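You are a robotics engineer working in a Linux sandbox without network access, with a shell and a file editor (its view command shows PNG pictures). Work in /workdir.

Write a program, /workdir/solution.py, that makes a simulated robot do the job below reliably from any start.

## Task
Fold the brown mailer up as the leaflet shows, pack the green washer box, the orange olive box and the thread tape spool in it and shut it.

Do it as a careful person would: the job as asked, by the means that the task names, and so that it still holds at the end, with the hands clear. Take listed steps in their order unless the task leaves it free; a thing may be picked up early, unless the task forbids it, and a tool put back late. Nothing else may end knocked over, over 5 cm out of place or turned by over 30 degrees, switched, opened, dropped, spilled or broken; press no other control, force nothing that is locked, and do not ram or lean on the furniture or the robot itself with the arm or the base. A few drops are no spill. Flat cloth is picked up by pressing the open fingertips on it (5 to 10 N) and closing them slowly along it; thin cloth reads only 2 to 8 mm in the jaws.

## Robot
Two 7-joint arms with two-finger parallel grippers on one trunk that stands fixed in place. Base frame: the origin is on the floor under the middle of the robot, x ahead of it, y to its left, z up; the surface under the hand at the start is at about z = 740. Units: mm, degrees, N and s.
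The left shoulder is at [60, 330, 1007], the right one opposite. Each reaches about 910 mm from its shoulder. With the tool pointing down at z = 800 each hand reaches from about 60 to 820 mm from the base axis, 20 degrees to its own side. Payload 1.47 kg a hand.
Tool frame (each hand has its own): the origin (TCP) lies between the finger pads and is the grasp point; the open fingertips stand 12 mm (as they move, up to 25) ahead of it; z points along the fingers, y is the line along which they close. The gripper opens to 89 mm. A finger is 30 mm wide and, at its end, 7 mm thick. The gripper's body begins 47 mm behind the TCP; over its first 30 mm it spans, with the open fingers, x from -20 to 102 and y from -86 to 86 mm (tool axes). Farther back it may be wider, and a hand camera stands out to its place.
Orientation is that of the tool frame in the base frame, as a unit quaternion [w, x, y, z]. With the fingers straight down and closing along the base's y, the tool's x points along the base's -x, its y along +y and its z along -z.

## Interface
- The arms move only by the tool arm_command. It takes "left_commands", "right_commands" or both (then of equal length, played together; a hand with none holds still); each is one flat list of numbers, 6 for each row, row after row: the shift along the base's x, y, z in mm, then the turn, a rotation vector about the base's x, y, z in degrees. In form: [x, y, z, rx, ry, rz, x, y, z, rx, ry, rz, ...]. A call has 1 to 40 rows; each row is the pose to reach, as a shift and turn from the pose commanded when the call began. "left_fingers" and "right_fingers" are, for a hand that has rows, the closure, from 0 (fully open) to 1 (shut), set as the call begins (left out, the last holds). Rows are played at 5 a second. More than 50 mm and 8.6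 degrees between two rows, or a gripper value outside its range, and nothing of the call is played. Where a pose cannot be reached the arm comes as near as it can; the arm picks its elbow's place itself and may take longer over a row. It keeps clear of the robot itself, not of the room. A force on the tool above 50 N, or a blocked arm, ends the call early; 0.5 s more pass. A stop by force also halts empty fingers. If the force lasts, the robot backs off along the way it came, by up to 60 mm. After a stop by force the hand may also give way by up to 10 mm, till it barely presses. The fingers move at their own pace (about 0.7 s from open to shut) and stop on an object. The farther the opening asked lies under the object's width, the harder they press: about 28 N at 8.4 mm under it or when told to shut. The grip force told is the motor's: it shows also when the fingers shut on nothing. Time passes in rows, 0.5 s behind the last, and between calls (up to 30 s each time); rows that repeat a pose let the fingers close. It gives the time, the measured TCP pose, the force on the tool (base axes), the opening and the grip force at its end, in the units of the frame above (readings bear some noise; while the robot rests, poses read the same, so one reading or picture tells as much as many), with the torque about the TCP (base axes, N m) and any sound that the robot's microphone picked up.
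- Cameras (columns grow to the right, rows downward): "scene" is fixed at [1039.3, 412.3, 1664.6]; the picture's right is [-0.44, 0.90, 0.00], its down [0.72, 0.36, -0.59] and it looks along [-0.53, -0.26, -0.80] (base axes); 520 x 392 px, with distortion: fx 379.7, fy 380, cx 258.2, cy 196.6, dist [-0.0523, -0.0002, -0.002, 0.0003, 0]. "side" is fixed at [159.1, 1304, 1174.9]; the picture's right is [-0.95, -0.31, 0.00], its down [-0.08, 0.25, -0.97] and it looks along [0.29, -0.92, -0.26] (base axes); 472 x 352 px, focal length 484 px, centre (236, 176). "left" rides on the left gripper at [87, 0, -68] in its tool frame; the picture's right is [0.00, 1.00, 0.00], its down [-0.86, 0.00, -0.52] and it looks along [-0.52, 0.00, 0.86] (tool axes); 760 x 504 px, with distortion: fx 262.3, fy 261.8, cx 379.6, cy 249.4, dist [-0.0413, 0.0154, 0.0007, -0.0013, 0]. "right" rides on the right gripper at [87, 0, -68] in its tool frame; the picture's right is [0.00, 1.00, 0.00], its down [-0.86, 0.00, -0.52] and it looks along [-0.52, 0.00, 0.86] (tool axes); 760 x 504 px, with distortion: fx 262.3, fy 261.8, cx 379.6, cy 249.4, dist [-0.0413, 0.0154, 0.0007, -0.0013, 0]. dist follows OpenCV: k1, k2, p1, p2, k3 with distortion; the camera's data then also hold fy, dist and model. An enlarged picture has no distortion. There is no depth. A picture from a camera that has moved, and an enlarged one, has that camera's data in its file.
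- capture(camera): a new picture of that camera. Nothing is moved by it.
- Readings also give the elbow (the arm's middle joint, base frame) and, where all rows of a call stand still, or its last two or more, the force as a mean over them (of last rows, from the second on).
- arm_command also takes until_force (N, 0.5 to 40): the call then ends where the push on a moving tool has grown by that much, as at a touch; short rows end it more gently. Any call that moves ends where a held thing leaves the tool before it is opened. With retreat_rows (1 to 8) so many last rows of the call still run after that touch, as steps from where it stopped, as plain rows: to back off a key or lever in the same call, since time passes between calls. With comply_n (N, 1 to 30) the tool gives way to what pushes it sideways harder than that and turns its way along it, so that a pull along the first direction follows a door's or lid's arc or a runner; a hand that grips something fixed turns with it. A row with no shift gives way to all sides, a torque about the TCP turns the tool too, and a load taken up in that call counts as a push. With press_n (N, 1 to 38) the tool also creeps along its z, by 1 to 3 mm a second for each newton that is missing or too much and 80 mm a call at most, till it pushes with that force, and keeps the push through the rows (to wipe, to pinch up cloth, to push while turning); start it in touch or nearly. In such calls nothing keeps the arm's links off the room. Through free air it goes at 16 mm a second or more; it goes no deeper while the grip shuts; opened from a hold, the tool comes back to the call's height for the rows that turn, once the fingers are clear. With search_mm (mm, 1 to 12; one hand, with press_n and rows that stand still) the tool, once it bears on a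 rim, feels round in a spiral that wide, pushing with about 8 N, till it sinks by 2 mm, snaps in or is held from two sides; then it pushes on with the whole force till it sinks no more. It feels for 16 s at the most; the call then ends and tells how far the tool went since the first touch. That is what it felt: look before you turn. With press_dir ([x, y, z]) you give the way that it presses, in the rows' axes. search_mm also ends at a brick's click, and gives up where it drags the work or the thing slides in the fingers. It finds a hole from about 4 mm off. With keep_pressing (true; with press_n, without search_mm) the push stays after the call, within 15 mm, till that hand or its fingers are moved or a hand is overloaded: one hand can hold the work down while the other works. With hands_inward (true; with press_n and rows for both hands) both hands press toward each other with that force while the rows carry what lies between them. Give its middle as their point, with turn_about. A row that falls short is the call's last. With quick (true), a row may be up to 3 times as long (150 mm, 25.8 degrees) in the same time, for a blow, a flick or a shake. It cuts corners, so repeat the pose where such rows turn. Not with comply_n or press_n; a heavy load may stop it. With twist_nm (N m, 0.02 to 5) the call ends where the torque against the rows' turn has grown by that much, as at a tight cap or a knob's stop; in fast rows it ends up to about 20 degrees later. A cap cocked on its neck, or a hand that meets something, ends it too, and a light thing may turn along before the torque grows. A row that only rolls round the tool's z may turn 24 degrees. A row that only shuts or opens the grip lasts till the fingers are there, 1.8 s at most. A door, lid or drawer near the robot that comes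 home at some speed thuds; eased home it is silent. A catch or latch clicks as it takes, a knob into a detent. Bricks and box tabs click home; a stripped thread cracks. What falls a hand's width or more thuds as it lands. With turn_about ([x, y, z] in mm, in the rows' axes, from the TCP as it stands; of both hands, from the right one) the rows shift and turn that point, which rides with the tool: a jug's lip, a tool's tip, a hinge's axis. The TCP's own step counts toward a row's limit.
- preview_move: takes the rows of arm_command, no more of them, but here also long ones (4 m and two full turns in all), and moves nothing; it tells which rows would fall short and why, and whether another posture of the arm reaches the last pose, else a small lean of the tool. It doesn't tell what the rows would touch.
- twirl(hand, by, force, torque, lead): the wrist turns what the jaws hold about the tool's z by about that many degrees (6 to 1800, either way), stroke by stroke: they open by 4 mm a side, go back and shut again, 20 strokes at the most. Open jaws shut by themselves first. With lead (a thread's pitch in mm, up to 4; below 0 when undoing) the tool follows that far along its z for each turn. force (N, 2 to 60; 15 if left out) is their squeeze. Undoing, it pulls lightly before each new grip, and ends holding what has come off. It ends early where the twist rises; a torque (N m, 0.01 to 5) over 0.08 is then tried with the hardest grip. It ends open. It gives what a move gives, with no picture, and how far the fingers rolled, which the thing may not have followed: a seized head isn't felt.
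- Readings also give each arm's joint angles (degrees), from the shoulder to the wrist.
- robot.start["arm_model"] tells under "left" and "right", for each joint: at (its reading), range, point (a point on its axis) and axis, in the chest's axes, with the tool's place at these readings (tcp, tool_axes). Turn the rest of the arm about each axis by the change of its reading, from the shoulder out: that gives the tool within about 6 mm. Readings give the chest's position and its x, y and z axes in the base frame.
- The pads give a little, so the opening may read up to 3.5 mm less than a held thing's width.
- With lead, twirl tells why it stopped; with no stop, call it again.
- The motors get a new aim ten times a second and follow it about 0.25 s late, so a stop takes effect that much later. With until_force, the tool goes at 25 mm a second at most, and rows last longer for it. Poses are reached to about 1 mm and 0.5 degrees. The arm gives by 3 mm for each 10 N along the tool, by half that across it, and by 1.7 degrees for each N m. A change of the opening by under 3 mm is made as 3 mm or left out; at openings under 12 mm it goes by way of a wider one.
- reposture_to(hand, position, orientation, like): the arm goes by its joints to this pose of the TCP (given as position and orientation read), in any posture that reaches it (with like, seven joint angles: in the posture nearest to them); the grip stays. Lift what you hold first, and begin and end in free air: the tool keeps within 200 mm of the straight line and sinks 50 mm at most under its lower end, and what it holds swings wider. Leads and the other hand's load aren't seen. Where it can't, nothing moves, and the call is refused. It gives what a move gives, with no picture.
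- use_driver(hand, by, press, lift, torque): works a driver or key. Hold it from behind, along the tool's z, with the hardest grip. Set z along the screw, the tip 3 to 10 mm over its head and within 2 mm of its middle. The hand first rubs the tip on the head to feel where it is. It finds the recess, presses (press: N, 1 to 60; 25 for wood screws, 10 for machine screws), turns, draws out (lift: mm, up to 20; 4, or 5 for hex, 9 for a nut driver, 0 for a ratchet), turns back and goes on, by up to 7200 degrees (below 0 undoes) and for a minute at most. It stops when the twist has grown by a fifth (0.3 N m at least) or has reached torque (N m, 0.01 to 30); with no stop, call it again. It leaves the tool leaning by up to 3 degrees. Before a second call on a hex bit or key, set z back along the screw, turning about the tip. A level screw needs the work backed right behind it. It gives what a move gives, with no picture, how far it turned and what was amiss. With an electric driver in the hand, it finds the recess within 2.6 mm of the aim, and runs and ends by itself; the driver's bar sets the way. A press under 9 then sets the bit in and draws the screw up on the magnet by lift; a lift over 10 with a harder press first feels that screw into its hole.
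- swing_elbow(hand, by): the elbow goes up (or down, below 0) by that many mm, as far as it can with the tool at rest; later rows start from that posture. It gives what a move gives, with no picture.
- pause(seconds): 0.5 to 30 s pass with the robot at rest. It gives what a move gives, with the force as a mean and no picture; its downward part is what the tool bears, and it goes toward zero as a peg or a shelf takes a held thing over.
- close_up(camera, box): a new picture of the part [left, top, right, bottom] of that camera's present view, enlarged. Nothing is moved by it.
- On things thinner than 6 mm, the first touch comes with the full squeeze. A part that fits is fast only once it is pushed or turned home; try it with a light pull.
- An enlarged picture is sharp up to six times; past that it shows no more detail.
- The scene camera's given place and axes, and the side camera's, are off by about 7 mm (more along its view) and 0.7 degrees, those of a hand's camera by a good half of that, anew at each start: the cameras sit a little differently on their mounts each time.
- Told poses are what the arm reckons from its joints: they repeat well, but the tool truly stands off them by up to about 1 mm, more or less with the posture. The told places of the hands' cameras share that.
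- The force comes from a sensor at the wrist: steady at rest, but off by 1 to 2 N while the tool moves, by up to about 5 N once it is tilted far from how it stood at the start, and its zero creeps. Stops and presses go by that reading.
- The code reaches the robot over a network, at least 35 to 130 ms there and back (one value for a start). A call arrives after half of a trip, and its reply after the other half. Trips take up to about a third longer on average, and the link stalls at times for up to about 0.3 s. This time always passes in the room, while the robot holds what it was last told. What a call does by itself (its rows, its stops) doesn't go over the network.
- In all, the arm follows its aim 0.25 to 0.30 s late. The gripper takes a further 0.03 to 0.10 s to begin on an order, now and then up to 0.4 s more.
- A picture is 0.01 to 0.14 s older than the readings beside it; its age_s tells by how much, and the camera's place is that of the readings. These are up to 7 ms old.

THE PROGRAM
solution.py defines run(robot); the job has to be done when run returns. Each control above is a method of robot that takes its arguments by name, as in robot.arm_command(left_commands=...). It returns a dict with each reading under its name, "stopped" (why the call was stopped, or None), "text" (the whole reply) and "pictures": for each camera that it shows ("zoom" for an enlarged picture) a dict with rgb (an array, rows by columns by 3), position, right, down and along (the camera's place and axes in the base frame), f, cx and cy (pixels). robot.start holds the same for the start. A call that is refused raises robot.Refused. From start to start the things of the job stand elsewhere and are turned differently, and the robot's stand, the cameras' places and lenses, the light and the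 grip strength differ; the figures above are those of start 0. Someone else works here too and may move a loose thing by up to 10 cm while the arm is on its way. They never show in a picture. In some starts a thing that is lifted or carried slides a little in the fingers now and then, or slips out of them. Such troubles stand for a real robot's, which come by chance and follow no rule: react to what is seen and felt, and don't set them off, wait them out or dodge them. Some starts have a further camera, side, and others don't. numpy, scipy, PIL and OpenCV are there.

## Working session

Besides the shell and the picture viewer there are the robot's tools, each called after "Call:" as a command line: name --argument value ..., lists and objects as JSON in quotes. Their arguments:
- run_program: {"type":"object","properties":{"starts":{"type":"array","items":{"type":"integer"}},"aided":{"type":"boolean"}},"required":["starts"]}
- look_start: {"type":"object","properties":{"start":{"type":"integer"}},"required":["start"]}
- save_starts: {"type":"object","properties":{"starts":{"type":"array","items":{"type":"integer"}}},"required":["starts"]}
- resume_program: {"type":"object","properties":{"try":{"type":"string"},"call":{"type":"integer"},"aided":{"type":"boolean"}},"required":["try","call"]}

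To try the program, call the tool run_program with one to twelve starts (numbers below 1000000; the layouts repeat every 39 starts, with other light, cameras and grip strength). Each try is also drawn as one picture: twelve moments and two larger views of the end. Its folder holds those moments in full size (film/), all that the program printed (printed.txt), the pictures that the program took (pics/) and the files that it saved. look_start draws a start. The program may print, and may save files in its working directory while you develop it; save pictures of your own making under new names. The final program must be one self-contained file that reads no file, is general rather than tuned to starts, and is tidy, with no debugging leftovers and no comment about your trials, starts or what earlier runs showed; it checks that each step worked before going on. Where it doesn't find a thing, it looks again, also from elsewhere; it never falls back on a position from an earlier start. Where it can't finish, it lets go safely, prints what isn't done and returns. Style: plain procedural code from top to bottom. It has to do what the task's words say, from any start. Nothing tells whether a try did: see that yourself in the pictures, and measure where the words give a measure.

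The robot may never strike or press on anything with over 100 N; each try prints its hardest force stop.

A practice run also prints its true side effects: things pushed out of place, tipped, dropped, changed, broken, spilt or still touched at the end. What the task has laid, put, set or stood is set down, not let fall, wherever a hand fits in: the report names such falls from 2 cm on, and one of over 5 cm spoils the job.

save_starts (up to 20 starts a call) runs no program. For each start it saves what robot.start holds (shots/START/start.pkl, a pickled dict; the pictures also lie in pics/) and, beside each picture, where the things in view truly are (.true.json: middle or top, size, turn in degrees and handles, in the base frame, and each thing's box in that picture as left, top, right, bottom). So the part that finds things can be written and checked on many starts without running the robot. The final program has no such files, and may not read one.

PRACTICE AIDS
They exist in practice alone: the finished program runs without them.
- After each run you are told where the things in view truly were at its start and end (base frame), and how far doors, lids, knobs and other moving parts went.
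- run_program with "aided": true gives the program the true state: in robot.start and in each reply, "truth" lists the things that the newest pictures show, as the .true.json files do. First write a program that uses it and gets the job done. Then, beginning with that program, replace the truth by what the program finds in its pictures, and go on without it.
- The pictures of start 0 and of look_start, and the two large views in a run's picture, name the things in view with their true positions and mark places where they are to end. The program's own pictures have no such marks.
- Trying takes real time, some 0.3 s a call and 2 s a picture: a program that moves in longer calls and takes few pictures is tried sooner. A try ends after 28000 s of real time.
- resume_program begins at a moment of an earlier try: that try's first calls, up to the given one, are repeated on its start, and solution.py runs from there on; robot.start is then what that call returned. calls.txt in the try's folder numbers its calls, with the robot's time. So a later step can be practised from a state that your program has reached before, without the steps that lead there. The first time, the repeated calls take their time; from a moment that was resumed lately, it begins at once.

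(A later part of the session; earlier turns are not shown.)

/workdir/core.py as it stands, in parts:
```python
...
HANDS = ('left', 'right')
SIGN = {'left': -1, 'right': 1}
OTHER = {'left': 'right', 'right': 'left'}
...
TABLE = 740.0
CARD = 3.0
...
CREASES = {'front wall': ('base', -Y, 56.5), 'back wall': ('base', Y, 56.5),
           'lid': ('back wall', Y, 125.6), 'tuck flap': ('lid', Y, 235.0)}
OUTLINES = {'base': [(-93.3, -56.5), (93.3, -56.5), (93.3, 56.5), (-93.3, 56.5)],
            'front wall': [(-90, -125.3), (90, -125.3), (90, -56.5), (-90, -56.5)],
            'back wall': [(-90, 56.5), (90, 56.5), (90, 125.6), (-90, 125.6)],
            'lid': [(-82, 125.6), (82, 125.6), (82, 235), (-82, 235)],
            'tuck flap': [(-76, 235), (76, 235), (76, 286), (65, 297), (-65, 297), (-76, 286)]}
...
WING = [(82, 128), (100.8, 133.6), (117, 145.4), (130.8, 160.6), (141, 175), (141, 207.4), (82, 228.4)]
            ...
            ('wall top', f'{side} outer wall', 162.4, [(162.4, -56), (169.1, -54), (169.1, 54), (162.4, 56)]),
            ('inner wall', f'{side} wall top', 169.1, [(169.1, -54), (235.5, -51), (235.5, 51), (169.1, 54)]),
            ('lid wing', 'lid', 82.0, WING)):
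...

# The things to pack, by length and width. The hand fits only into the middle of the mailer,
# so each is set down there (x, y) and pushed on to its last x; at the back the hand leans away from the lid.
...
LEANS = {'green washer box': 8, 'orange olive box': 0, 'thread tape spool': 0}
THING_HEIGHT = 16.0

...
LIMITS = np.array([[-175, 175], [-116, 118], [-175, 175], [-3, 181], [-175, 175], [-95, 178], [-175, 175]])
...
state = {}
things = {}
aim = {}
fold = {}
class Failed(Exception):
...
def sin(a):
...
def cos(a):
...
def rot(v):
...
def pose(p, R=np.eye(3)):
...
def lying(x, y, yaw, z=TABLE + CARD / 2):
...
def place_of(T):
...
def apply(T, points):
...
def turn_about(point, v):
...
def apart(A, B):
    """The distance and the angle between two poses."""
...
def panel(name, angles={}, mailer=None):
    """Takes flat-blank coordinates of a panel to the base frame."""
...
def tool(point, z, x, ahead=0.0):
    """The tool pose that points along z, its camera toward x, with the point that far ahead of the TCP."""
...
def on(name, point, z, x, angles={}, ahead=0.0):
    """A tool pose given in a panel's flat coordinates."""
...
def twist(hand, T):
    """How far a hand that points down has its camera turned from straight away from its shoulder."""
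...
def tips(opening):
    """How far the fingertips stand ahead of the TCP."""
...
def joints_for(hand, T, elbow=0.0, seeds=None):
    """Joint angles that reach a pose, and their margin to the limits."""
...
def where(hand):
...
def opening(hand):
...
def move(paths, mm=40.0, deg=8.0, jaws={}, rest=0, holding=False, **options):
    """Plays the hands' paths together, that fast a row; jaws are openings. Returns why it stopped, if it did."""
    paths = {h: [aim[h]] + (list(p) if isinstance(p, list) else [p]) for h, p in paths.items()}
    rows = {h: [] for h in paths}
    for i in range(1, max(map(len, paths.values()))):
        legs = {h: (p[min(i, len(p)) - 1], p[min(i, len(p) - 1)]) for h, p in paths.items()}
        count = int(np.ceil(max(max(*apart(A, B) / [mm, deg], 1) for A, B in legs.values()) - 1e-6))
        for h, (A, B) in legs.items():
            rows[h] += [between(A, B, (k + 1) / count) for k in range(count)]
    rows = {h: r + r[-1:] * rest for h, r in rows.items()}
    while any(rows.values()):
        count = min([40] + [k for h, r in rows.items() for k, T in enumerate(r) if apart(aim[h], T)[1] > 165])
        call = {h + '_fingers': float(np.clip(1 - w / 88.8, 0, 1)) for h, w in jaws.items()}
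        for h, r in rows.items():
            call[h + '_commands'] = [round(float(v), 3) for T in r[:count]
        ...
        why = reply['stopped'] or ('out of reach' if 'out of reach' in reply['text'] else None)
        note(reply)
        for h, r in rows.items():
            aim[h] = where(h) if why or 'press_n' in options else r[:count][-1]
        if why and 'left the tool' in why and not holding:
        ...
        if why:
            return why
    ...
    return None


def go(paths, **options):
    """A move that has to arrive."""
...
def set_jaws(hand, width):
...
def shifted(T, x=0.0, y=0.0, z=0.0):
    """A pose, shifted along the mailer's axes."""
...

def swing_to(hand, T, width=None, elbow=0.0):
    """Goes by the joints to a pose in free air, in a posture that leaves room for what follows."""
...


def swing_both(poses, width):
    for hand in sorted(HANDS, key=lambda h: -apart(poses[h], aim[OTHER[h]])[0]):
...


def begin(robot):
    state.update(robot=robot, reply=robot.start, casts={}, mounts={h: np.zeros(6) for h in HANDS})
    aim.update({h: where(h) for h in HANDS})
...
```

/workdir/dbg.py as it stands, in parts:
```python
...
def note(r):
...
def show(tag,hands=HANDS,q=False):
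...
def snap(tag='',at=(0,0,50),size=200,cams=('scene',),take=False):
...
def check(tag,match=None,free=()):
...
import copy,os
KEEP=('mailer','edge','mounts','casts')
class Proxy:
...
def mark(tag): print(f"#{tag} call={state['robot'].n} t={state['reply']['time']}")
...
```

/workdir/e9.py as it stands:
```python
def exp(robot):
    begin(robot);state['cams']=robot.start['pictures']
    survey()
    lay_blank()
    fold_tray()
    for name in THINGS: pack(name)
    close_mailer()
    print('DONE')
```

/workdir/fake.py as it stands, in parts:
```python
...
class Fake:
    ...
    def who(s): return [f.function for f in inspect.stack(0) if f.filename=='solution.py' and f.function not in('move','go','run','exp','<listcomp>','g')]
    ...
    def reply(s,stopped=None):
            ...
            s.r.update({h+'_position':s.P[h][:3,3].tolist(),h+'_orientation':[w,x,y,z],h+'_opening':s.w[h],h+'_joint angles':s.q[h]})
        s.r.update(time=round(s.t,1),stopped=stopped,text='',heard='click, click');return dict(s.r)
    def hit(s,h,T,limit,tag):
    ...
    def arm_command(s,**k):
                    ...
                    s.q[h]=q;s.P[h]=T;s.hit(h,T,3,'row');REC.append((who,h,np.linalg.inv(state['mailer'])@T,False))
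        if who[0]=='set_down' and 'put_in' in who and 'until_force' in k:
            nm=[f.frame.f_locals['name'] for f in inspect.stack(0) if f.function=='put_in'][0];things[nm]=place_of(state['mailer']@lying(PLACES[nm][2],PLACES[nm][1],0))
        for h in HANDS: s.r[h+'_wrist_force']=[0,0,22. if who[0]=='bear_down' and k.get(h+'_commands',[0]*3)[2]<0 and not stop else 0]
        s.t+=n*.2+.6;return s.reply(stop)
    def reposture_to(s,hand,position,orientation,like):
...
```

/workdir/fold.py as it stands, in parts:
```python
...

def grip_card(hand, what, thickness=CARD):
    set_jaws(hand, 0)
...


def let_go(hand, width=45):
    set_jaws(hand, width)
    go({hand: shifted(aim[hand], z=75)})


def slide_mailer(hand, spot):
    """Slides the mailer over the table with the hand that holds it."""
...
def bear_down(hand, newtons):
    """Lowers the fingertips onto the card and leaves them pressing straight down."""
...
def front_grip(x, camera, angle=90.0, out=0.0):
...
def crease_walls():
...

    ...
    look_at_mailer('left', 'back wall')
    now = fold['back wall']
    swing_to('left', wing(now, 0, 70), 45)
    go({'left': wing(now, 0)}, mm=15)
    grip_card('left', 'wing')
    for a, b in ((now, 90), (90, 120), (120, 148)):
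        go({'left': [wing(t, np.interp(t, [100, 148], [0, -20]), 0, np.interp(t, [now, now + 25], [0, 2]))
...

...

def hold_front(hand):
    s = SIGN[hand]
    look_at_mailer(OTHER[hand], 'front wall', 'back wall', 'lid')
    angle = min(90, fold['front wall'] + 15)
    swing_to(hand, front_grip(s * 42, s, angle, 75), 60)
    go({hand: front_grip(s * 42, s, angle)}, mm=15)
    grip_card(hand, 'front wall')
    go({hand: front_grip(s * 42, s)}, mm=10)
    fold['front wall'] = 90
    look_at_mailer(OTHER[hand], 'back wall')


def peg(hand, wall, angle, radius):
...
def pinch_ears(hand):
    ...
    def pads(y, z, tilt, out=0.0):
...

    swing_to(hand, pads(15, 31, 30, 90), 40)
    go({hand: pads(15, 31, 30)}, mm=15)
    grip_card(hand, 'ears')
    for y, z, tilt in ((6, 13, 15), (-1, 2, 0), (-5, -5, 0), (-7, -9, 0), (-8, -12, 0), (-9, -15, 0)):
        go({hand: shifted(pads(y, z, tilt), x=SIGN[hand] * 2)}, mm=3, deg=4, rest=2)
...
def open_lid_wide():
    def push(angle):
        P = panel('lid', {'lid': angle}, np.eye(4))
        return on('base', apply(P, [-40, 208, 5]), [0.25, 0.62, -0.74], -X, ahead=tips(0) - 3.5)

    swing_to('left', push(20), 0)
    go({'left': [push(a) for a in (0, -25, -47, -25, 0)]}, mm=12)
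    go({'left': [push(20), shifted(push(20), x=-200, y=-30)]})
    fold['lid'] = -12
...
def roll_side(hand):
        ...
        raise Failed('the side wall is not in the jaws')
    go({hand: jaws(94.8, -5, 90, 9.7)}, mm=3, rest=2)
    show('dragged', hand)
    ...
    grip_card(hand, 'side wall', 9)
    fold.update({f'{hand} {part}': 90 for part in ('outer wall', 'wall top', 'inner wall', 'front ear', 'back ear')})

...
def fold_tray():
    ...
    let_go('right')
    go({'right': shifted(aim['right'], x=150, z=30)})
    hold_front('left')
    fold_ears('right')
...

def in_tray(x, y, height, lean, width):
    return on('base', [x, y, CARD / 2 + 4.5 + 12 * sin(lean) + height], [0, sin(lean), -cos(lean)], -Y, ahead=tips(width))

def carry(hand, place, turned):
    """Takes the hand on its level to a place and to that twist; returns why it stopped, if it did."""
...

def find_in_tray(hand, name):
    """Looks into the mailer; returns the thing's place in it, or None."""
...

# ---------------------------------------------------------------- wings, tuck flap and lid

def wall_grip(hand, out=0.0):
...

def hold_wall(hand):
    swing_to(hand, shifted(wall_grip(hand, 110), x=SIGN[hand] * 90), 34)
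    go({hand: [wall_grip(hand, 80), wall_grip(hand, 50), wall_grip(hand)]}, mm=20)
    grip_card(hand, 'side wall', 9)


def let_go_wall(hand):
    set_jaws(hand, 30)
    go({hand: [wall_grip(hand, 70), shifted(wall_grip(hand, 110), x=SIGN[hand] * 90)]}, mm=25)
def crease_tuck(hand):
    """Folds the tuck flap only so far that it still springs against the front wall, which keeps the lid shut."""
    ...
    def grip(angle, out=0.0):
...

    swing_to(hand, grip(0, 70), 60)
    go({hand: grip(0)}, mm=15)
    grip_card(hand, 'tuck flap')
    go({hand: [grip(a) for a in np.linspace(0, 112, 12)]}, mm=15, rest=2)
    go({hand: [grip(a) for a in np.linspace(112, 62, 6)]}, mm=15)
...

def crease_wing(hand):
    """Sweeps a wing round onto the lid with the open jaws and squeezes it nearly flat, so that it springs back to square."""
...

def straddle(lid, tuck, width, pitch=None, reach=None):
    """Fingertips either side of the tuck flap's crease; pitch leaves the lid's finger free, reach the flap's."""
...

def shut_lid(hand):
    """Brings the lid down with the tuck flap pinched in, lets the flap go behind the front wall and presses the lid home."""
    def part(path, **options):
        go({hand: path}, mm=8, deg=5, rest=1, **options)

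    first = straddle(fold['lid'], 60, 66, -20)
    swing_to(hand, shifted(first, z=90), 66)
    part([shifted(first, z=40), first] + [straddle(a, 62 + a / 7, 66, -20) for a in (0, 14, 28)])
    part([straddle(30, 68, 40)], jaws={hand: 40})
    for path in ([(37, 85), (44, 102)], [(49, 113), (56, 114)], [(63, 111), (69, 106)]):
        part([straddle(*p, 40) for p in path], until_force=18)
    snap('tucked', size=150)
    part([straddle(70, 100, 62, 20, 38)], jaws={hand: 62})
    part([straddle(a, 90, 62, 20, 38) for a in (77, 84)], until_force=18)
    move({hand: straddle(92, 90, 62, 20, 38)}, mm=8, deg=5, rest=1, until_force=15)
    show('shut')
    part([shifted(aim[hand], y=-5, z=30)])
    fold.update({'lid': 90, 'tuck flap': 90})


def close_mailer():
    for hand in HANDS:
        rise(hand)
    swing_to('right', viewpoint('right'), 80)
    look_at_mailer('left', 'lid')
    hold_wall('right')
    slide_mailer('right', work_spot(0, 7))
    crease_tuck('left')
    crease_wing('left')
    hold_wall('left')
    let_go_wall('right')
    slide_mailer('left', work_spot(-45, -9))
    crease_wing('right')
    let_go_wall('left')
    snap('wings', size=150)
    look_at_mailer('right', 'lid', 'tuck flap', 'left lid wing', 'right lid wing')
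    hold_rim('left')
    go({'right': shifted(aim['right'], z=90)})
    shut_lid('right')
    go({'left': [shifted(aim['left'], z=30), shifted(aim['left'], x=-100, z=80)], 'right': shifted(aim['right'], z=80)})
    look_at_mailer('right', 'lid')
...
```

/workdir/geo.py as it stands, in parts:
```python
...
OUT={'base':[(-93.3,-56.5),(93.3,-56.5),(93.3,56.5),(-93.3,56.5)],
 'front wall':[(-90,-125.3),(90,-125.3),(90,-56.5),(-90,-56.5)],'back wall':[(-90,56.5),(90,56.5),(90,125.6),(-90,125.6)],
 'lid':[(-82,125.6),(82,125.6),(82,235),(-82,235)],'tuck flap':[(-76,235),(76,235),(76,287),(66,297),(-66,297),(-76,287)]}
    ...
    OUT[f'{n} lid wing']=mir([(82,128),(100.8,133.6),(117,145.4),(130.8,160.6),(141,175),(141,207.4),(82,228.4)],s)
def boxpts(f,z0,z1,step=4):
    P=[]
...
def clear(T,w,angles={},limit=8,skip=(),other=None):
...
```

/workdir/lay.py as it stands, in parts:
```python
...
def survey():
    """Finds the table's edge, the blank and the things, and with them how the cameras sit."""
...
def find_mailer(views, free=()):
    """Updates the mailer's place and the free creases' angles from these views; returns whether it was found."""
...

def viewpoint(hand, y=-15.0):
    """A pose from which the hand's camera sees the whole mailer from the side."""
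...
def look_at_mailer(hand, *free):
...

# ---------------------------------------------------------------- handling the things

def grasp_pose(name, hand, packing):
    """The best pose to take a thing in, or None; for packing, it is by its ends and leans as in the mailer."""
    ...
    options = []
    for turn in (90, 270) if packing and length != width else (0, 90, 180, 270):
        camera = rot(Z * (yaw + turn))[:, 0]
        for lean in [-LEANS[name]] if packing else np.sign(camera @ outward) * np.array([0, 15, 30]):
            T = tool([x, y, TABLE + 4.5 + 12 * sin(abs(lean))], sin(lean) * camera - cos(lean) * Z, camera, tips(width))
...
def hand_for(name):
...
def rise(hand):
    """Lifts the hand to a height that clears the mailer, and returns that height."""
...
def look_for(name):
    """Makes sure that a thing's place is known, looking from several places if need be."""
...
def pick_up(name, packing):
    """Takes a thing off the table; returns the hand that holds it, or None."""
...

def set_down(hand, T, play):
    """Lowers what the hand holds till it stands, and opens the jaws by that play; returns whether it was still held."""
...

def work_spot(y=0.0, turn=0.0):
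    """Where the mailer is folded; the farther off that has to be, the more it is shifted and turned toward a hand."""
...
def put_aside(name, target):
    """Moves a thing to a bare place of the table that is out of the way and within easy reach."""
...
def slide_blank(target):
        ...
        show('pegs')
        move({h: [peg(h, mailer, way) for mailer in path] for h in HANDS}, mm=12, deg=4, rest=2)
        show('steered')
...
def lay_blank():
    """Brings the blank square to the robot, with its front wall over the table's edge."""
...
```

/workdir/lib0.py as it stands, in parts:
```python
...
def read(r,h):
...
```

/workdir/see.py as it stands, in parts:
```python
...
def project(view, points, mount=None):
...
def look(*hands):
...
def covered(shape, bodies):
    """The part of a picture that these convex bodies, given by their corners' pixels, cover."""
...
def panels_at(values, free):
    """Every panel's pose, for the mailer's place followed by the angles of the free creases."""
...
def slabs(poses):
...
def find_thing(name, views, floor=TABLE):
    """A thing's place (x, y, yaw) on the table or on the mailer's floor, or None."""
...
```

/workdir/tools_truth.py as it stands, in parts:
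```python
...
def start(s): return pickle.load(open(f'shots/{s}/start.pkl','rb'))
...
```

```bash
cd /workdir
python3 - <<'E'
import re
def sub(f,a,b):
    s=open(f).read();assert s.count(a)==1,(f,a,s.count(a));open(f,'w').write(s.replace(a,b))
def cut(f,a,b,new):
    s=open(f).read();i=s.index(a);j=s.index(b,i) if b else len(s);open(f,'w').write(s[:i]+new+s[j:])
sub('core.py','(235.5, -51), (235.5, 51)','(237.5, -51), (237.5, 51)')
cut('core.py','# The things to pack','THING_HEIGHT','''# The things to pack: their length and width, and which of these the jaws span when packing.
THINGS = {'green washer box': (62, 40), 'orange olive box': (56, 42), 'thread tape spool': (52, 52)}
SPANS = {'green washer box': 62, 'orange olive box': 42, 'thread tape spool': 52}
# Each is lowered at one place of the mailer and set down at the next; the hand leans clear of the lid and tilts clear of the side wall.
PLACES = {'green washer box': [(12, 27), (12, 32)], 'orange olive box': [(-42, -19), (-44, -14)], 'thread tape spool': [(20, -23), (20, -18)]}
LEANS = {'green washer box': (8, 0), 'orange olive box': (0, 15), 'thread tape spool': (0, 0)}
''')
sub('core.py',"        note(reply)\n","        note(reply)\n        state['clicks'] += reply['text'].count('click')\n")
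sub('core.py',"casts={}, mounts","clicks=0, casts={}, mounts")
cut('core.py','def swing_to','def swing_both','''def swing_to(hand, T, width=None):
    """Goes by the joints to a pose in free air, in a posture that leaves room for what follows."""
    x, y, z, w = Rotation.from_matrix(T[:3, :3]).as_quat().tolist()
    for elbow in (0, 0, 25, -25):
        q = np.clip(joints_for(hand, T, elbow)[0], LIMITS[:, 0], LIMITS[:, 1])
        try:
            reply = state['robot'].reposture_to(hand=hand, position=T[:3, 3].tolist(), orientation=[w, x, y, z], like=q.tolist())
            break
        except state['robot'].Refused:
            show('REFUSED', hand, True)
            move({hand: pose([0, -70 * SIGN[hand], 35]) @ aim[hand]})
    else:
        raise Failed(f'the {hand} hand found no way to its next place')
    state['reply'] = reply
    note(reply)
    aim[hand] = where(hand) if reply['stopped'] else T
    if reply['stopped']:
        raise Failed(f"a swing was cut short: {reply['stopped']}")
    if width is not None and abs(opening(hand) - width) > 1.5:
        set_jaws(hand, width)


''')
sub('lay.py',"for turn in (90, 270) if packing and length != width else (0, 90, 180, 270):","for turn in [t for t in (0, 90, 180, 270) if not packing or SPANS[name] == (length if t % 180 else width)]:")
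sub('lay.py',"[-LEANS[name]] if packing","[-LEANS[name][0]] if packing")
cut('lay.py','def set_down','def work_spot','''def set_down(hand, T, play, x=0.0, y=0.0):
    """Lowers what the hand holds, shifts it and opens the jaws by that play; returns whether it was still held."""
    if move({hand: shifted(T, z=24)}, mm=25, holding=True, rest=1) or opening(hand) < 30:
        return False
    if move({hand: shifted(T, z=1)}, mm=3, until_force=6, holding=True):
        move({hand: shifted(T, z=1)}, mm=2, until_force=6, holding=True)
    move({hand: shifted(aim[hand], x, y)}, mm=3, until_force=6, holding=True, rest=1)
    show('set down', hand)
    held = opening(hand) > 30
    set_jaws(hand, opening(hand) + play)
    return held


''')
sub('lay.py',"mm=12, deg=4, rest=2)","mm=8, deg=2.5, rest=2)")
cut('fold.py','def grip_card','def let_go','''def grips(hand, thickness=CARD):
    """Shuts the jaws and tells whether they hold card of that thickness."""
    set_jaws(hand, 0)
    show('grip', hand)
    return thickness - 2 < opening(hand) < thickness + 4


def take_hold(hand, what, path, width, *free, thickness=CARD):
    """Comes in along a path and grips the card; while the mailer stands loose, the other hand's camera watches it."""
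    loose = not 1 < opening(OTHER[hand]) < 14
    for attempt in range(3):
        if loose or attempt:
            look_at_mailer(OTHER[hand] if loose else hand, *free)
        swing_to(hand, path()[0], width)
        if loose:
            look_at_mailer(OTHER[hand], *free)
        go({hand: path()}, mm=18)
        if grips(hand, thickness):
            return
        set_jaws(hand, width)
        go({hand: path()[::-1]}, mm=18)
    raise Failed(f'the {what} could not be gripped')


''')
sub('fold.py',"""def let_go(hand, width=45):
    set_jaws(hand, width)
    go({hand: shifted(aim[hand], z=75)})""","""def let_go(hand):
    set_jaws(hand, 45)
    go({hand: [shifted(aim[hand], z=75), shifted(aim[hand], x=SIGN[hand] * 150, z=105)]})""")
sub('fold.py',"""    now = fold['back wall']
    swing_to('left', wing(now, 0, 70), 45)
    go({'left': wing(now, 0)}, mm=15)
    grip_card('left', 'wing')
""","""    take_hold('left', 'wing', lambda: [wing(fold['back wall'], 0, out) for out in (70, 0)], 45, 'back wall')
    now = fold['back wall']
""")
cut('fold.py','def hold_front','def peg','''def hold_front(hand):
    s = SIGN[hand]
    take_hold(hand, 'front wall', lambda: [front_grip(s * 42, s, min(90, fold['front wall'] + 15), out) for out in (75, 0)],
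              60, 'front wall', 'back wall', 'lid')
    go({hand: front_grip(s * 42, s)}, mm=10)
    fold['front wall'] = 90
    if (apart(state['mailer'], work_spot()) > [15, 4]).any():
        slide_mailer(hand, work_spot())
    look_at_mailer(OTHER[hand], 'back wall')


''')
sub('fold.py',"""    swing_to(hand, pads(15, 31, 30, 90), 40)
    go({hand: pads(15, 31, 30)}, mm=15)
    grip_card(hand, 'ears')
""","""    take_hold(hand, 'ears', lambda: [pads(15, 31, 30, out) for out in (90, 0)], 40, 'back wall')
""")
sub('fold.py',"    go({'right': shifted(aim['right'], x=150, z=30)})\n","")
cut('fold.py',"    go({hand: jaws(94.8, -5, 90, 9.7)}","    fold.update({f'{hand} {part}'","""    clicks = state['clicks']
    for depth in (-2, -7, -7):
        go({hand: jaws(94.8, depth, 90, 9.7)}, mm=3, rest=2)
        show('dragged', hand)
        go({hand: jaws(94.8, 10, 90, 9.7)}, mm=4, rest=1)
        go({hand: jaws(94.8, 9, 90, 9.7)}, jaws={hand: 24}, rest=3)
        if not grips(hand, 9):
            raise Failed('the side wall is not in the jaws')
        if state['clicks'] > clicks:
            break
""")
cut('fold.py','def in_tray','def carry','''def in_tray(x, y, height, width, lean=0.0, tilt=0.0):
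    """The pose that holds a thing that high over the mailer's floor."""
    lift = CARD / 2 + 4.5 + 12 * sin(lean) + width / 2 * sin(tilt)
    return on('base', [x, y, lift + height], rot(Y * tilt) @ [0, sin(lean), -cos(lean)], -Y, ahead=tips(width))


''')
cut('fold.py','def find_in_tray','# ---------------------------------------------------------------- wings','''def is_inside(name):
    return things[name] is not None and (np.abs(apply(np.linalg.inv(state['mailer']), [*things[name][:2], TABLE])[:2]) < [75, 45]).all()


def put_in(hand, name):
    """Carries a thing low round the mailer's side and sets it down inside; if it slips on the way, its place is unknown."""
    s, (down, end), (lean, tilt) = SIGN[hand], PLACES[name], LEANS[name]
    low = in_tray(*down, 0, SPANS[name], lean, tilt)
    beside = in_tray(s * 150, -15, 92, SPANS[name], lean)
    x, y, _ = apply(np.linalg.inv(state['mailer']), aim[hand][:3, 3])
    things[name] = None
    for stop in [(s * 280, y, 0)] * int(s * x < 250 and y > 50) + [(s * 280, -20, 0)]:
        if carry(hand, apply(state['mailer'], stop), twist(hand, beside)):
            return
    before = state['mailer']
    look_at_mailer(OTHER[hand], 'lid')
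    beside, low = (state['mailer'] @ np.linalg.inv(before) @ T for T in (beside, low))
    if move({hand: [beside, shifted(low, z=92)]}, mm=25, holding=True) or not set_down(hand, low, 8, *np.subtract(end, down)):
        go({hand: [shifted(aim[hand], z=max(0, beside[2, 3] - aim[hand][2, 3])), in_tray(0, 5, 105, 80, 4)]}, mm=25)
        set_jaws(hand, 80)
        things[name] = find_thing(name, look(hand), TABLE + CARD)
        check(name)
    else:
        things[name] = place_of(state['mailer'] @ lying(*end, 0))
        go({hand: shifted(aim[hand], z=92)}, mm=25)


def pack(name):
    for attempt in range(7):
        look_for(name)
        if is_inside(name):
            snap(name[:6], size=130)
            return
        watcher = OTHER[hand_for(name)]
        rise(watcher)
        swing_to(watcher, viewpoint(watcher), 80)
        if grasp_pose(name, hand_for(name), True) is None:
            put_aside(name, state['mailer'])
        elif hand := pick_up(name, packing=True):
            put_in(hand, name)
    raise Failed(f'the {name} could not be packed')


''')
cut('fold.py','def hold_wall','def let_go_wall','''def hold_wall(hand):
    def path():
        return [shifted(wall_grip(hand, 110), x=SIGN[hand] * 90), wall_grip(hand, 80), wall_grip(hand)]

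    take_hold(hand, 'side wall', path, 34, 'lid', thickness=9)


''')
sub('fold.py',"""    swing_to(hand, grip(0, 70), 60)
    go({hand: grip(0)}, mm=15)
    grip_card(hand, 'tuck flap')
""","""    take_hold(hand, 'tuck flap', lambda: [grip(0, 70), grip(0)], 60, 'lid')
""")
cut('fold.py','def crease_wing','def straddle','''def sticks_out(hand):
    """Whether this side's wing is seen beside the lid, where a folded one leaves the table bare."""
    look_at_mailer(hand, 'lid', 'tuck flap')
    view, name = look(hand)[0], f'{hand} lid wing'
    model = [project(view, body) for body in slabs(panels_at(place_of(state['mailer']), ()))]
    wing = [project(view, apply(panel(name, {name: 30}), np.c_[OUTLINES[name], np.zeros(len(WING))]))]
    beside = covered(view['card'].shape, wing) * (1 - cv2.dilate(covered(view['card'].shape, model), np.ones((7, 7))))
    print('sticks', beside.sum(), (beside * view['card']).sum())
    return (beside * view['card']).sum() > 0.3 * beside.sum() + 20


def crease_wing(hand):
    """Sweeps a wing round onto the lid with the open jaws and squeezes it nearly flat, so that it springs back to square."""
    s = SIGN[hand]

    def jaws(x, z, swing, width):
        normal = np.array([s * sin(swing), 0, cos(swing)])
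        along = np.array([-s * cos(swing), 0, sin(swing)]) * cos(25) - Y * sin(25)
        return on('lid', np.array([s * x, 181, z]) - normal * width / 2, along, -Y, ahead=tips(width))

    look_at_mailer(hand, 'lid', 'tuck flap')
    for attempt in range(3):
        swing_to(hand, jaws(220, -50, 28, 66), 66)
        go({hand: jaws(136, -20, 28, 66)}, mm=25)
        # The lid gives way till it is just past upright; only there does it resist more than the wing.
        fold['lid'] = max(fold['lid'], 4 + 3 * attempt)
        for path in ([(136, 0, 28), (134, 17, 28), (121, 39, 28), (103, 49, 28)], [(82, 50, 28), (62, 45, 18), (44, 36, 0)]):
            go({hand: [jaws(*p, 66) for p in path]}, mm=10, rest=1)
            snap('sweep', size=150)
        for width in (38, 14):
            go({hand: jaws(42, width - 1.5, 0, width)}, jaws={hand: width}, mm=4, rest=2)
        show('hem', hand)
        go({hand: jaws(58, 30, 0, 36)}, jaws={hand: 36}, mm=6, rest=1)
        go({hand: [jaws(x, z, 0, 36) for x, z in ((75, 34), (100, 32), (220, 20))]}, mm=15)
        fold[f'{hand} lid wing'] = 90
        if not sticks_out(hand):
            return
    raise Failed(f'the {hand} wing could not be folded')


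def hold_rim(hand):
    s = SIGN[hand]

    def rim(x, z):
        return on('base', [s * x, -8, z], [-s * sin(18), 0, -cos(18)], s * X, ahead=tips(50))

    swing_to(hand, rim(200, 140), 50)
    look_at_mailer(OTHER[hand], 'lid', 'tuck flap')
    go({hand: [rim(111, 94), rim(101, 75)]}, mm=20)
    bear_down(hand, 26)
    show('rim', hand)


''')
cut('fold.py','def shut_lid',None,'''def shut_lid(hand):
    """Brings the lid down with the tuck flap pinched in, lets the flap go behind the front wall and presses the lid home."""
    def part(path, **options):
        return move({hand: path}, mm=8, deg=5, rest=1, **options)

    lid, tuck = fold['lid'], fold['tuck flap']
    first = straddle(lid, tuck, 66, max(-20, lid - 48)) if lid < 65 else straddle(lid - 8, 90, 62, 20, 38)
    go({hand: shifted(aim[hand], z=60)})
    swing_to(hand, shifted(first, z=70), 66)
    part([shifted(first, z=35), first] + [straddle(a, tuck + 4, 66, -20) for a in (14, 28) if a > lid])
    if lid < 65:
        part([straddle(max(lid, 30), 68, 40)], jaws={hand: 40})
        path = [(37, 85), (44, 102), (49, 113), (56, 114), (63, 111), (69, 106)]
        stopped = part([straddle(max(lid, a), b, 40) for a, b in path], until_force=18)
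        show('tucked')
        snap('tucked', size=150)
        if stopped:
            part([straddle(50, 100, 40)])
            part([straddle(48, 70, 66, 0)], jaws={hand: 66})
            return
        part([straddle(70, 100, 62, 20, 38)], jaws={hand: 62})
    part([straddle(a, 90, 62, 20, 38) for a in (77, 84, 92) if a > lid], until_force=15)
    show('shut')
    fold.update({'lid': 90, 'tuck flap': 90})


def close_mailer():
    for hand in HANDS:
        rise(hand)
    hold_wall('right')
    slide_mailer('right', work_spot(0, 7))
    mark('tuck')
    crease_tuck('left')
    crease_wing('left')
    hold_wall('left')
    let_go_wall('right')
    slide_mailer('left', work_spot(-45, -9))
    mark('wing2')
    crease_wing('right')
    let_go_wall('left')
    snap('wings', size=150)
    mark('shut')
    for attempt in range(3):
        hold_rim('left')
        shut_lid('right')
        go({h: shifted(aim[h], y=-5 * (h == 'right'), z=30) for h in HANDS}, mm=10)
        go({'left': shifted(aim['left'], x=-120, z=60), 'right': shifted(aim['right'], z=80)})
        look_at_mailer('right', 'lid')
        snap('end', size=150)
        if fold['lid'] > 86:
            return
    raise Failed('the lid does not stay shut')
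''')
sub('dbg.py',"KEEP=('mailer',","KEEP=('clicks','mailer',")
sub('fake.py',"s.r.update(time=round(s.t,1),stopped=stopped,text='',","s.r.update(time=round(s.t,1),stopped=stopped,text='click'*('roll_side' in s.who()),")
cut('fake.py',"        if who[0]=='set_down' and 'put_in'","        for h in HANDS: s.r[h+'_wrist_force']","")
sub('fake.py',"if not", "if not") if False else None
open('e9.py','w').write('''def exp(robot):
    begin(robot);state['cams']=robot.start['pictures']
    survey()
    lay_blank()
    mark('tray')
    fold_tray()
    for name in THINGS: mark(name);pack(name)
    mark('close')
    close_mailer()
    print('DONE')
''')
E
./mk.sh core.py see.py lay.py fold.py dbg.py e9.py; export OMP_NUM_THREADS=1; (python3 fake.py 16 -q -c --pack --close_mailer > o1 2>&1 &); python3 fake.py 7 -q > o2 2>&1; sleep 45; grep -v '^@\|^#[a-z]' o1 | cut -c1-170; grep -v '^@\|^#[a-z]' o2| cut -c1-170
```

```text
==== start 7
  ## swing_to<survey right big swing [  46  -16   -8  117   -2   78 -141] -> [ 22 -22   0 139 -20  35  36]
  ## swing_to<survey left big swing [  33  -34  -17  128   -9   85 -160] -> [ 22 -22   0 139 -20  35  36]
  ## swing_to<take_hold<hold_front right big swing [ 24 -19   0 151  -9  37 -59] -> [ 39   4   0 128  -2  45 130]
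  ## swing_to<take_hold<pinch_ears right big swing [  4   3   0 132  36  56  70] -> [  31   -5    0  148  -54   18 -102]
  ## open_lid_wide<fold_tray left IK margin 17 q [ 25 -11   0 164  13 -15  98] jump 32
  ## swing_to<roll_side<fold_tray left big swing [ -8 -13   0 163 -67 -20 151] -> [-29  16   0 135  63  82 -64]
   !! ['click']
   !! ['click']
   !! ['click']
   !! ['click']
   !! ['click']
   !! ['click']
   !! ['click']
   !! ['click']
   !! ['click']
   !! ['click']
   !! ['click']
   !! ['click']
   !! ['click']
   !! ['click']
   !! ['click']
   !! ['click']
   !! ['click']
   !! ['click']
   !! ['click']
   !! ['click']
   !! ['click']
   !! ['click']
   !! ['click']
   !! ['click']
   !! ['click']
   !! ['click']
   !! ['click']
   !! ['click']
  ## swing_to<pack left big swing [  42   17    0   88  -11   86 -134] -> [ 15 -10   0 127  11  61 104]
  ## swing_to<pick_up<pack right big swing [ 11  -7   0 123  11  63  93] -> [ -4  21   0  82   0  77 -90]
sticks 0.0 0.0
  ## swing_to<take_hold<hold_wall left big swing [ 14 -15   0 131  11  60 106] -> [  29  -23    0  158  -26   29 -123]
  ## swing_to<look_at_mailer<crease_wing right big swing [  21  -17    0  155  -15   21 -152] -> [  8 -18   0 134  11  62 102]
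sticks 0.0 0.0
  ## swing_to<hold_rim<close_mailer left big swing [  27  -12    0  150  -19   22 -144] -> [ 14   6   0 123  23  52  82]
FAILED the lid does not stay shut
time 665 calls 298 pictures 39
```

```bash
cd /workdir && cat > ed.py <<'E'
def sub(f,a,b):
    s=open(f).read();assert s.count(a)==1,(f,a,s.count(a));open(f,'w').write(s.replace(a,b))
def cut(f,a,b,new):
    s=open(f).read();i=s.index(a);j=s.index(b,i) if b else len(s);open(f,'w').write(s[:i]+new+s[j:])
E
python3 - <<'E'
from ed import *
cut('lay.py','def viewpoint','# ---------------------------------------------------------------- handling','''def viewpoint(hand, turn=0.0):
    """A pose from which the hand's camera sees the whole mailer from the side, or that many degrees toward its front."""
    s = SIGN[hand]
    return state['mailer'] @ turn_about(Z, -s * turn * Z) @ tool([s * 200, -15, 240], [-s * sin(10), 0, -cos(10)], s * X)


def look_at_mailer(hand, *free, first=0.0):
    """Finds the mailer anew, and returns the view that showed it."""
    for turn in (first, 20, -15):
        if apart(aim[hand], viewpoint(hand, turn)).max() > 12:
            swing_to(hand, viewpoint(hand, turn), 80)
        views = look(hand)
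        if find_mailer(views, free):
            return views[0]
    raise Failed('the mailer was not found')


''')
sub('fold.py',"""    look_at_mailer(hand, 'lid', 'tuck flap')
    view, name = look(hand)[0], f'{hand} lid wing'
""","""    view, name = look_at_mailer(hand, 'lid', 'tuck flap', first=40), f'{hand} lid wing'
""")
sub('fake.py',"text='click'*('roll_side' in s.who()),","text='time click'*('roll_side' in s.who()),")
E
grep -v '^@\|^#[a-z]\|click' o1 | cut -c1-170
./mk.sh core.py see.py lay.py fold.py dbg.py e9.py; export OMP_NUM_THREADS=1; python3 fake.py 16 -q  > o2 2>&1;  grep 'stick\|FAIL\|IK\|Error' o2| cut -c1-170
```

```text
  ## open_lid_wide<fold_tray left IK margin 1 q [ 30 -25   0 175  22 -13  90] jump 32
  ## swing_to<look_at_mailer<sticks_out left swing IK margin 7 q [ 39 -48   0 156   2  63 168]
sticks 1536.0 0.0
  ## swing_to<look_at_mailer<sticks_out right swing IK margin 6 q [ 40 -48   0 156   2  62 169]
sticks 1535.0 0.0
FAILED the lid does not stay shut
```

```bash
cd /workdir && python3 - <<'E'
from ed import *
sub('fold.py','first=40','first=28')
sub('fold.py',"apply(P, [-40, 208, 5]), [0.25, 0.62, -0.74], -X, ahead=tips(0) - 3.5)","apply(P, [-45, 208, 4]), [0.1, sin(28), -cos(28)], -Y, ahead=tips(0) - 3.5) @ pose(12 * X)")
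E
grep -v '^@\|^#[a-z]\|click' o1 | cut -c1-170
./mk.sh core.py see.py lay.py fold.py dbg.py e9.py; export OMP_NUM_THREADS=1; (python3 fake.py 7 -q  > o1 2>&1 &); python3 fake.py 16 -q -c --open_lid_wide > o2 2>&1; sleep 5; grep 'stick\|FAIL\|IK\|Error\|lid_wide\|roll' o2 o1| cut -c1-170
```

```text
==== start 16
  ## swing_to<survey right big swing [  43  -14   -4  117   -1   77 -141] -> [ 22 -22   0 139 -20  35  36]
  ## swing_to<survey left big swing [  85  -35  -48  117  -25   88 -136] -> [ 22 -22   0 139 -20  35  36]
  ## swing_to<take_hold<hold_front right big swing [ 30 -34   0 162 -10  42 -53] -> [ 46  -6   0 141  -5  42 140]
  ## open_lid_wide<fold_tray left IK margin 1 q [ 30 -25   0 175  22 -13  90] jump 32
  ## set_down<put_in<pack left row plug|lid:1
  ## swing_to<pick_up<pack left swing finger-|tuck flap:17
  ## swing_to<pack left big swing [  45    2    0  106  -11   82 -133] -> [ 14 -23   0 138  11  63  99]
  ## swing_to<pick_up<pack right big swing [ 17 -23   0 138  11  62 102] -> [  3  -1   0 111   0  70 -90]
  ## slide_mailer<close_mailer right row knuckle+|right front ear:0
  ## slide_mailer<close_mailer right row knuckle+|right outer wall:1
  ## slide_mailer<close_mailer right row knuckle+|right wall top:0
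  ## slide_mailer<close_mailer right row knuckle+|right inner wall:0
  ## crease_tuck<close_mailer left row knuckle+|tuck flap:1
  ## swing_to<crease_wing<close_mailer left swing camera|table:14
  ## crease_wing<close_mailer left row body|left lid wing:0
  ## crease_wing<close_mailer left row knuckle-|left lid wing:0
  ## crease_wing<close_mailer left row knuckle+|left lid wing:0
  ## crease_wing<close_mailer left row knuckle+|lid:0
sticks 0.0 0.0
  ## swing_to<take_hold<hold_wall left big swing [ 15 -23   0 138  11  63 100] -> [  31  -37    0  168  -21   31 -133]
  ## slide_mailer<close_mailer left row knuckle+|left front ear:2
  ## slide_mailer<close_mailer left row knuckle-|left front ear:3
  ## slide_mailer<close_mailer left row knuckle+|left outer wall:0
  ## slide_mailer<close_mailer left row knuckle+|left wall top:0
  ## slide_mailer<close_mailer left row knuckle-|left wall top:1
  ## slide_mailer<close_mailer left row knuckle-|left inner wall:0
  ## slide_mailer<close_mailer left row plug|left lid wing:2
  ## swing_to<look_at_mailer<crease_wing right big swing [  33  -38    0  168  -23   33 -128] -> [ 15 -23   0 138  11  63 101]
  ## crease_wing<close_mailer right row body|right lid wing:0
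  ## crease_wing<close_mailer right row knuckle+|right lid wing:0
  ## crease_wing<close_mailer right row knuckle-|right lid wing:0
  ## crease_wing<close_mailer right row knuckle-|lid:0
sticks 0.0 0.0
  ## swing_to<hold_rim<close_mailer left big swing [  32  -37    0  168  -22   32 -131] -> [ 11 -18   0 148  24  49  85]
  ## part<shut_lid<close_mailer right row knuckle+|lid:0
  ## part<shut_lid<close_mailer right row knuckle+|tuck flap:0
  ## part<shut_lid<close_mailer right row knuckle-|tuck flap:1
  ## part<shut_lid<close_mailer right row body|tuck flap:2
  ## part<shut_lid<close_mailer right row body|lid:2
FAILED the lid does not stay shut
time 668 calls 303 pictures 39
o2:  ## swing_to<open_lid_wide<fold_tray left big swing [ 24 -22   0 149   0  53 112] -> [  38   -9    0  147  -38   19 -107]
o2:  ## swing_to<open_lid_wide<fold_tray left swing camera|tuck flap:13
o2:  ## swing_to<open_lid_wide<fold_tray left swing finger-|left lid wing:17
o2:  ## swing_to<open_lid_wide<fold_tray left swing finger-|lid:17
o2:  ## open_lid_wide<fold_tray left row knuckle+|lid:1
o2:  ## open_lid_wide<fold_tray left row knuckle-|lid:2
o2:  ## open_lid_wide<fold_tray left row knuckle+|tuck flap:0
o2:  ## open_lid_wide<fold_tray left row knuckle-|tuck flap:0
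o2:  ## open_lid_wide<fold_tray left row body|tuck flap:0
o2:  ## open_lid_wide<fold_tray left row plug|tuck flap:0
o2:  ## open_lid_wide<fold_tray left row knuckle+|left lid wing:2
o2:  ## open_lid_wide<fold_tray left row body|lid:0
o2:  ## open_lid_wide<fold_tray left IK margin 8 q [  13  -36    0  172    0   15 -167] jump 13
o2:sticks 885.0 0.0
o2:sticks 897.0 0.0
o2:FAILED the lid does not stay shut
o1:  ## swing_to<open_lid_wide<fold_tray left big swing [ 21 -11   0 139   0  52 113] -> [  35    2    0  136  -36   20 -110]
o1:sticks 839.0 0.0
o1:sticks 833.0 0.0
o1:FAILED the lid does not stay shut
```

```bash
cd /workdir && cat > k7.py <<'E'
import sys
exec(open('core.py').read());src=open('geo.py').read();exec(src[src.index('def boxpts'):]);OUT=OUTLINES
f=open('fold.py').read();exec(f)
fold.update({n:0. for n in CREASES});fold.update({'front wall':90,'back wall':90,'left front ear':80,'left back ear':72,'right front ear':90,'right back ear':90})
for X0 in (415,488):
  state['mailer']=lying(X0,0,-90)
  R=on('base',[90.5,2,4],-Z,-Y,ahead=tips(0))
  for px,py,d in ((-40,208,[.25,.62,-.74]),(-35,222,[.1,.57,-.81]),(-30,222,[0.05,.55,-.83])):
    def push(a): return on('base',apply(panel('lid',{'lid':a},np.eye(4)),[px,py,5]),d,-X,ahead=tips(0)-3.5)
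    print(X0,px,py,d)
    for a in (12,0,-25,-47):
        q,m=joints_for('left',push(a));print('  ',a,np.round(q).astype(int),round(m),clear(push(a),0,{'lid':min(a,-3)},6,other=(R,4)))
fold.update({n:90 for n in CREASES if 'wall' in n or 'ear' in n});fold['lid']=-13
state['mailer']=lying(415,0,-90)
for n,(lean,tilt) in {'green washer box':(11,0),'orange olive box':(0,15),'thread tape spool':(0,0)}.items():
    for p,w in zip(PLACES[n],(0,8)):
        for hgt in (1,30,60): print(n[:5],p,hgt,clear(in_tray(*p,hgt,SPANS[n],lean,tilt),SPANS[n]+w,limit=10,skip=('base','left front ear','left back ear','right front ear','right back ear','left outer wall','right outer wall')))
E
python3 k7.py
```

```text
415 -40 208 [0.25, 0.62, -0.74]
   12 [ 58   2   0 143  88 -23  47] 38 
   0 [ 55   3   0 140  90 -22  43] 41 finger+|lid:0 finger-|lid:3
   -25 [ 51   7   0 136  86 -19  43] 45 finger+|lid:0 finger-|lid:0
   -47 [ 47  11   0 137  66 -18  60] 44 finger+|lid:0 finger-|lid:0
415 -35 222 [0.1, 0.57, -0.81]
   12 [ 40  -9   0 144 -55  21 176] -1 
   0 [ 38  -6   0 142 -53  20 173] 2 finger+|lid:0 finger-|lid:5
   -25 [ 34   0   0 136 -53  17 170] 5 finger+|lid:0 finger-|lid:0 finger+|tuck flap:4
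   -47 [ 31   7   0 131 -57  14 172] 3 finger+|lid:0 finger-|lid:0 finger+|tuck flap:6
415 -30 222 [0.05, 0.55, -0.83]
   12 [ 42  -7   0 142 -50  26 173] 2 
   0 [ 40  -5   0 139 -49  25 170] 5 finger+|lid:0
   -25 [ 36   2   0 133 -48  23 167] 8 finger+|lid:0 finger-|lid:0 finger+|tuck flap:4
   -47 [ 34   8   0 129 -51  20 168] 7 finger+|lid:0 finger-|lid:0 finger+|tuck flap:6
488 -40 208 [0.25, 0.62, -0.74]
   12 [ 48  10   0 130  93 -17  33] 51 
   0 [ 46  12   0 124 106 -16  19] 57 finger+|lid:0 finger-|lid:3
   -25 [ 41  18   0 113 124 -15  -4] 51 finger+|lid:0 finger-|lid:0
   -47 [ 38  23   0 107 128 -14 -10] 47 finger+|lid:0 finger-|lid:0
488 -35 222 [0.1, 0.57, -0.81]
   12 [ 33   2   0 134 -51  17 167] 8 
   0 [ 32   4   0 131 -49  17 164] 11 finger+|lid:0 finger-|lid:5
   -25 [ 29  10   0 125 -46  16 159] 16 finger+|lid:0 finger-|lid:0 finger+|tuck flap:4
   -47 [ 27  17   0 119 -48  14 159] 16 finger+|lid:0 finger-|lid:0 finger+|tuck flap:6
488 -30 222 [0.05, 0.55, -0.83]
   12 [ 36   3   0 132 -47  23 165] 10 
   0 [ 34   5   0 128 -45  22 162] 13 finger+|lid:0
   -25 [ 32  11   0 122 -43  21 158] 17 finger+|lid:0 finger-|lid:0 finger+|tuck flap:4
   -47 [ 30  18   0 117 -44  19 157] 18 finger+|lid:0 finger-|lid:0 finger+|tuck flap:6
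green (12, 27) 1 knuckle-|right wall top:10 knuckle-|right inner wall:9 finger+|table:8 finger-|table:8
green (12, 27) 30 
green (12, 27) 60 
green (12, 32) 1 finger+|back wall:9 finger-|back wall:9 plug|lid:6 knuckle-|right wall top:6 knuckle-|right inner wall:6 finger+|table:10 finger-|table:10
green (12, 32) 30 finger+|back wall:9 finger-|back wall:9
green (12, 32) 60 finger+|back wall:10 finger-|back wall:10 finger+|lid:9 finger-|lid:9
orang (-42, -19) 1 finger-|table:7
orang (-42, -19) 30 
orang (-42, -19) 60 
orang (-44, -14) 1 finger-|table:7
orang (-44, -14) 30 
orang (-44, -14) 60 
threa (20, -23) 1 knuckle-|right wall top:7 knuckle-|right inner wall:6 finger+|table:8 finger-|table:8
threa (20, -23) 30 
threa (20, -23) 60 
threa (20, -18) 1 knuckle-|right wall top:4 knuckle-|right inner wall:3
threa (20, -18) 30 
threa (20, -18) 60 
```

```bash
cd /workdir && python3 - <<'E'
from ed import *
sub('fold.py',"apply(P, [-45, 208, 4]), [0.1, sin(28), -cos(28)], -Y, ahead=tips(0) - 3.5) @ pose(12 * X)","apply(P, [-40, 208, 5]), [0.25, 0.62, -0.74], -X, ahead=tips(0) - 3.5)")
sub('fold.py',"shifted(push(20), x=-200, y=-30)","shifted(push(20), x=-140, z=90)")
sub('fold.py',"width / 2 * sin(tilt)","width / 2 * sin(abs(tilt))")
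sub('fold.py',"""        swing_to(hand, jaws(220, -50, 28, 66), 66)
        go({hand: jaws(136, -20, 28, 66)}, mm=25)
""","""        swing_to(hand, shifted(jaws(220, -50, 28, 66), z=50), 66)
        go({hand: [jaws(190, -40, 28, 66), jaws(136, -20, 28, 66)]}, mm=25)
""")
sub('core.py',"[(20, -23), (20, -18)]","[(23, -23), (23, -18)]")
sub('core.py',"(8, 0), 'orange olive box': (0, 15), 'thread tape spool': (0, 0)","(11, 0), 'orange olive box': (0, 15), 'thread tape spool': (0, -7)")
E
./mk.sh core.py see.py lay.py fold.py dbg.py e9.py; export OMP_NUM_THREADS=1; (python3 fake.py 7 28 -q  > o1 2>&1 &); python3 fake.py 16 -q -c --open_lid_wide --roll_side > o2 2>&1; sleep 1; grep 'stick\|FAIL\|IK\|Error\|swing .*|' o2 o1| cut -c1-170
```

```text
o2:  ## swing_to<open_lid_wide<fold_tray left swing finger+|lid:16
o2:  ## swing_to<open_lid_wide<fold_tray left swing finger+|tuck flap:13
o2:  ## open_lid_wide<fold_tray left IK margin 36 q [ 42 -14   0 140 139 -19 -20] jump 34
o2:sticks 885.0 0.0
o2:sticks 897.0 0.0
o2:FAILED the lid does not stay shut
o1:  ## open_lid_wide<fold_tray left IK margin -1 q [  18   -9    0  125 -176  -22  -78] jump 342
o1:sticks 839.0 0.0
o1:sticks 833.0 0.0
o1:FAILED the lid does not stay shut
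o1:  ## open_lid_wide<fold_tray left IK margin 2 q [ 26 -21   0 136 172 -23 -63] jump 33
o1:sticks 870.0 0.0
o1:sticks 920.0 0.0
o1:FAILED the lid does not stay shut
```

```bash
cd /workdir && python3 - <<'E'
from ed import *
sub('fold.py',"shifted(push(20), x=-140, z=90)","shifted(push(20), x=-30, z=120)")
sub('fold.py',"    swing_to('left', push(20), 0)\n    go({'left': [push(a) for a in (0, -25, -47, -25, 0)]}, mm=12)","    swing_to('left', shifted(push(30), z=40), 0)\n    go({'left': [push(a) for a in (15, 0, -25, -47, -25, 0)]}, mm=12)")
E
./mk.sh core.py see.py lay.py fold.py dbg.py e9.py; export OMP_NUM_THREADS=1; (python3 fake.py 7 -q -c --open_lid_wide --roll_side > o1 2>&1 &); python3 fake.py 16 -q -c --open_lid_wide --roll_side > o2 2>&1; sleep 5; grep 'stick\|FAIL\|IK\|Error\|swing .*|' o2 o1| cut -c1-170
```

```text
o2:  ## swing_to<open_lid_wide<fold_tray left swing IK margin 1 q [  33  -15    0  152  -73    6 -174]
o2:  ## swing_to<open_lid_wide<fold_tray left swing finger-|left lid wing:17
o2:  ## swing_to<open_lid_wide<fold_tray left swing finger-|lid:14
o2:  ## swing_to<open_lid_wide<fold_tray left swing finger-|tuck flap:18
o2:  ## swing_to<open_lid_wide<fold_tray left swing finger+|tuck flap:15
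o2:  ## open_lid_wide<fold_tray left IK margin 6 q [  32  -13    0  150  -79    6 -169] jump 6
o2:sticks 885.0 0.0
o2:sticks 897.0 0.0
o2:FAILED the lid does not stay shut
o1:  ## swing_to<open_lid_wide<fold_tray left swing IK margin 1 q [  29   -4    0  140  -72    7 -174]
o1:  ## open_lid_wide<fold_tray left IK margin 5 q [  29   -2    0  139  -77    6 -170] jump 4
o1:sticks 839.0 0.0
o1:sticks 833.0 0.0
o1:FAILED the lid does not stay shut
```

```bash
cd /workdir && cat > k7.py <<'E'
import sys
exec(open('core.py').read());src=open('geo.py').read();exec(src[src.index('def boxpts'):]);OUT=OUTLINES
f=open('fold.py').read();exec(f)
fold.update({n:0. for n in CREASES});fold.update({'front wall':90,'back wall':90,'left front ear':80,'left back ear':72,'right front ear':90,'right back ear':90})
for X0 in (415,488):
  state['mailer']=lying(X0,0,-90)
  R=on('base',[90.5,2,4],-Z,-Y,ahead=tips(0))
  for px,py,d in ((-45,218,[.2,.38,-.9]),):
    def push(a): return on('base',apply(panel('lid',{'lid':a},np.eye(4)),[px,py,2]),d,[-0,-1,0],ahead=tips(0)-3.5)@pose(13*X)
    print(X0,px,py,d)
    for a,T in [(a,push(a)) for a in (20,0,-25,-47)]+[(20,shifted(push(20),x=-60,z=100)),(20,shifted(push(20),x=-120,z=60))]:
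        q,m=joints_for('left',T);print('  ',a,np.round(q).astype(int),round(m),clear(T,0,{'lid':min(a,-3)},8,other=(R,4)))
E
python3 k7.py
```

```text
415 -45 218 [0.2, 0.38, -0.9]
   20 [  38  -11    0  149  -15   18 -126] 32 
   0 [  36   -7    0  144  -11   19 -132] 37 finger+|lid:2 finger-|lid:2
   -25 [  33   -1    0  138   -8   17 -137] 38 finger+|lid:0 finger-|lid:0
   -47 [  31    6    0  134   -6   15 -140] 35 finger+|lid:0 finger-|lid:0
   20 [  33  -29    0  146   -3   37 -143] 32 
   20 [  24  -32    0  155    3   32 -156] 19 
488 -45 218 [0.2, 0.38, -0.9]
   20 [  33    0    0  137   -8   18 -137] 38 
   0 [  31    3    0  132   -5   19 -142] 33 finger+|lid:2 finger-|lid:2
   -25 [  29   10    0  125   -2   20 -146] 29 finger+|lid:0 finger-|lid:0
   -47 [  28   16    0  120    0   18 -149] 26 finger+|lid:0 finger-|lid:0
   20 [  27  -15    0  135    0   35 -151] 24 
   20 [  20  -17    0  143    7   29 -163] 12 
```

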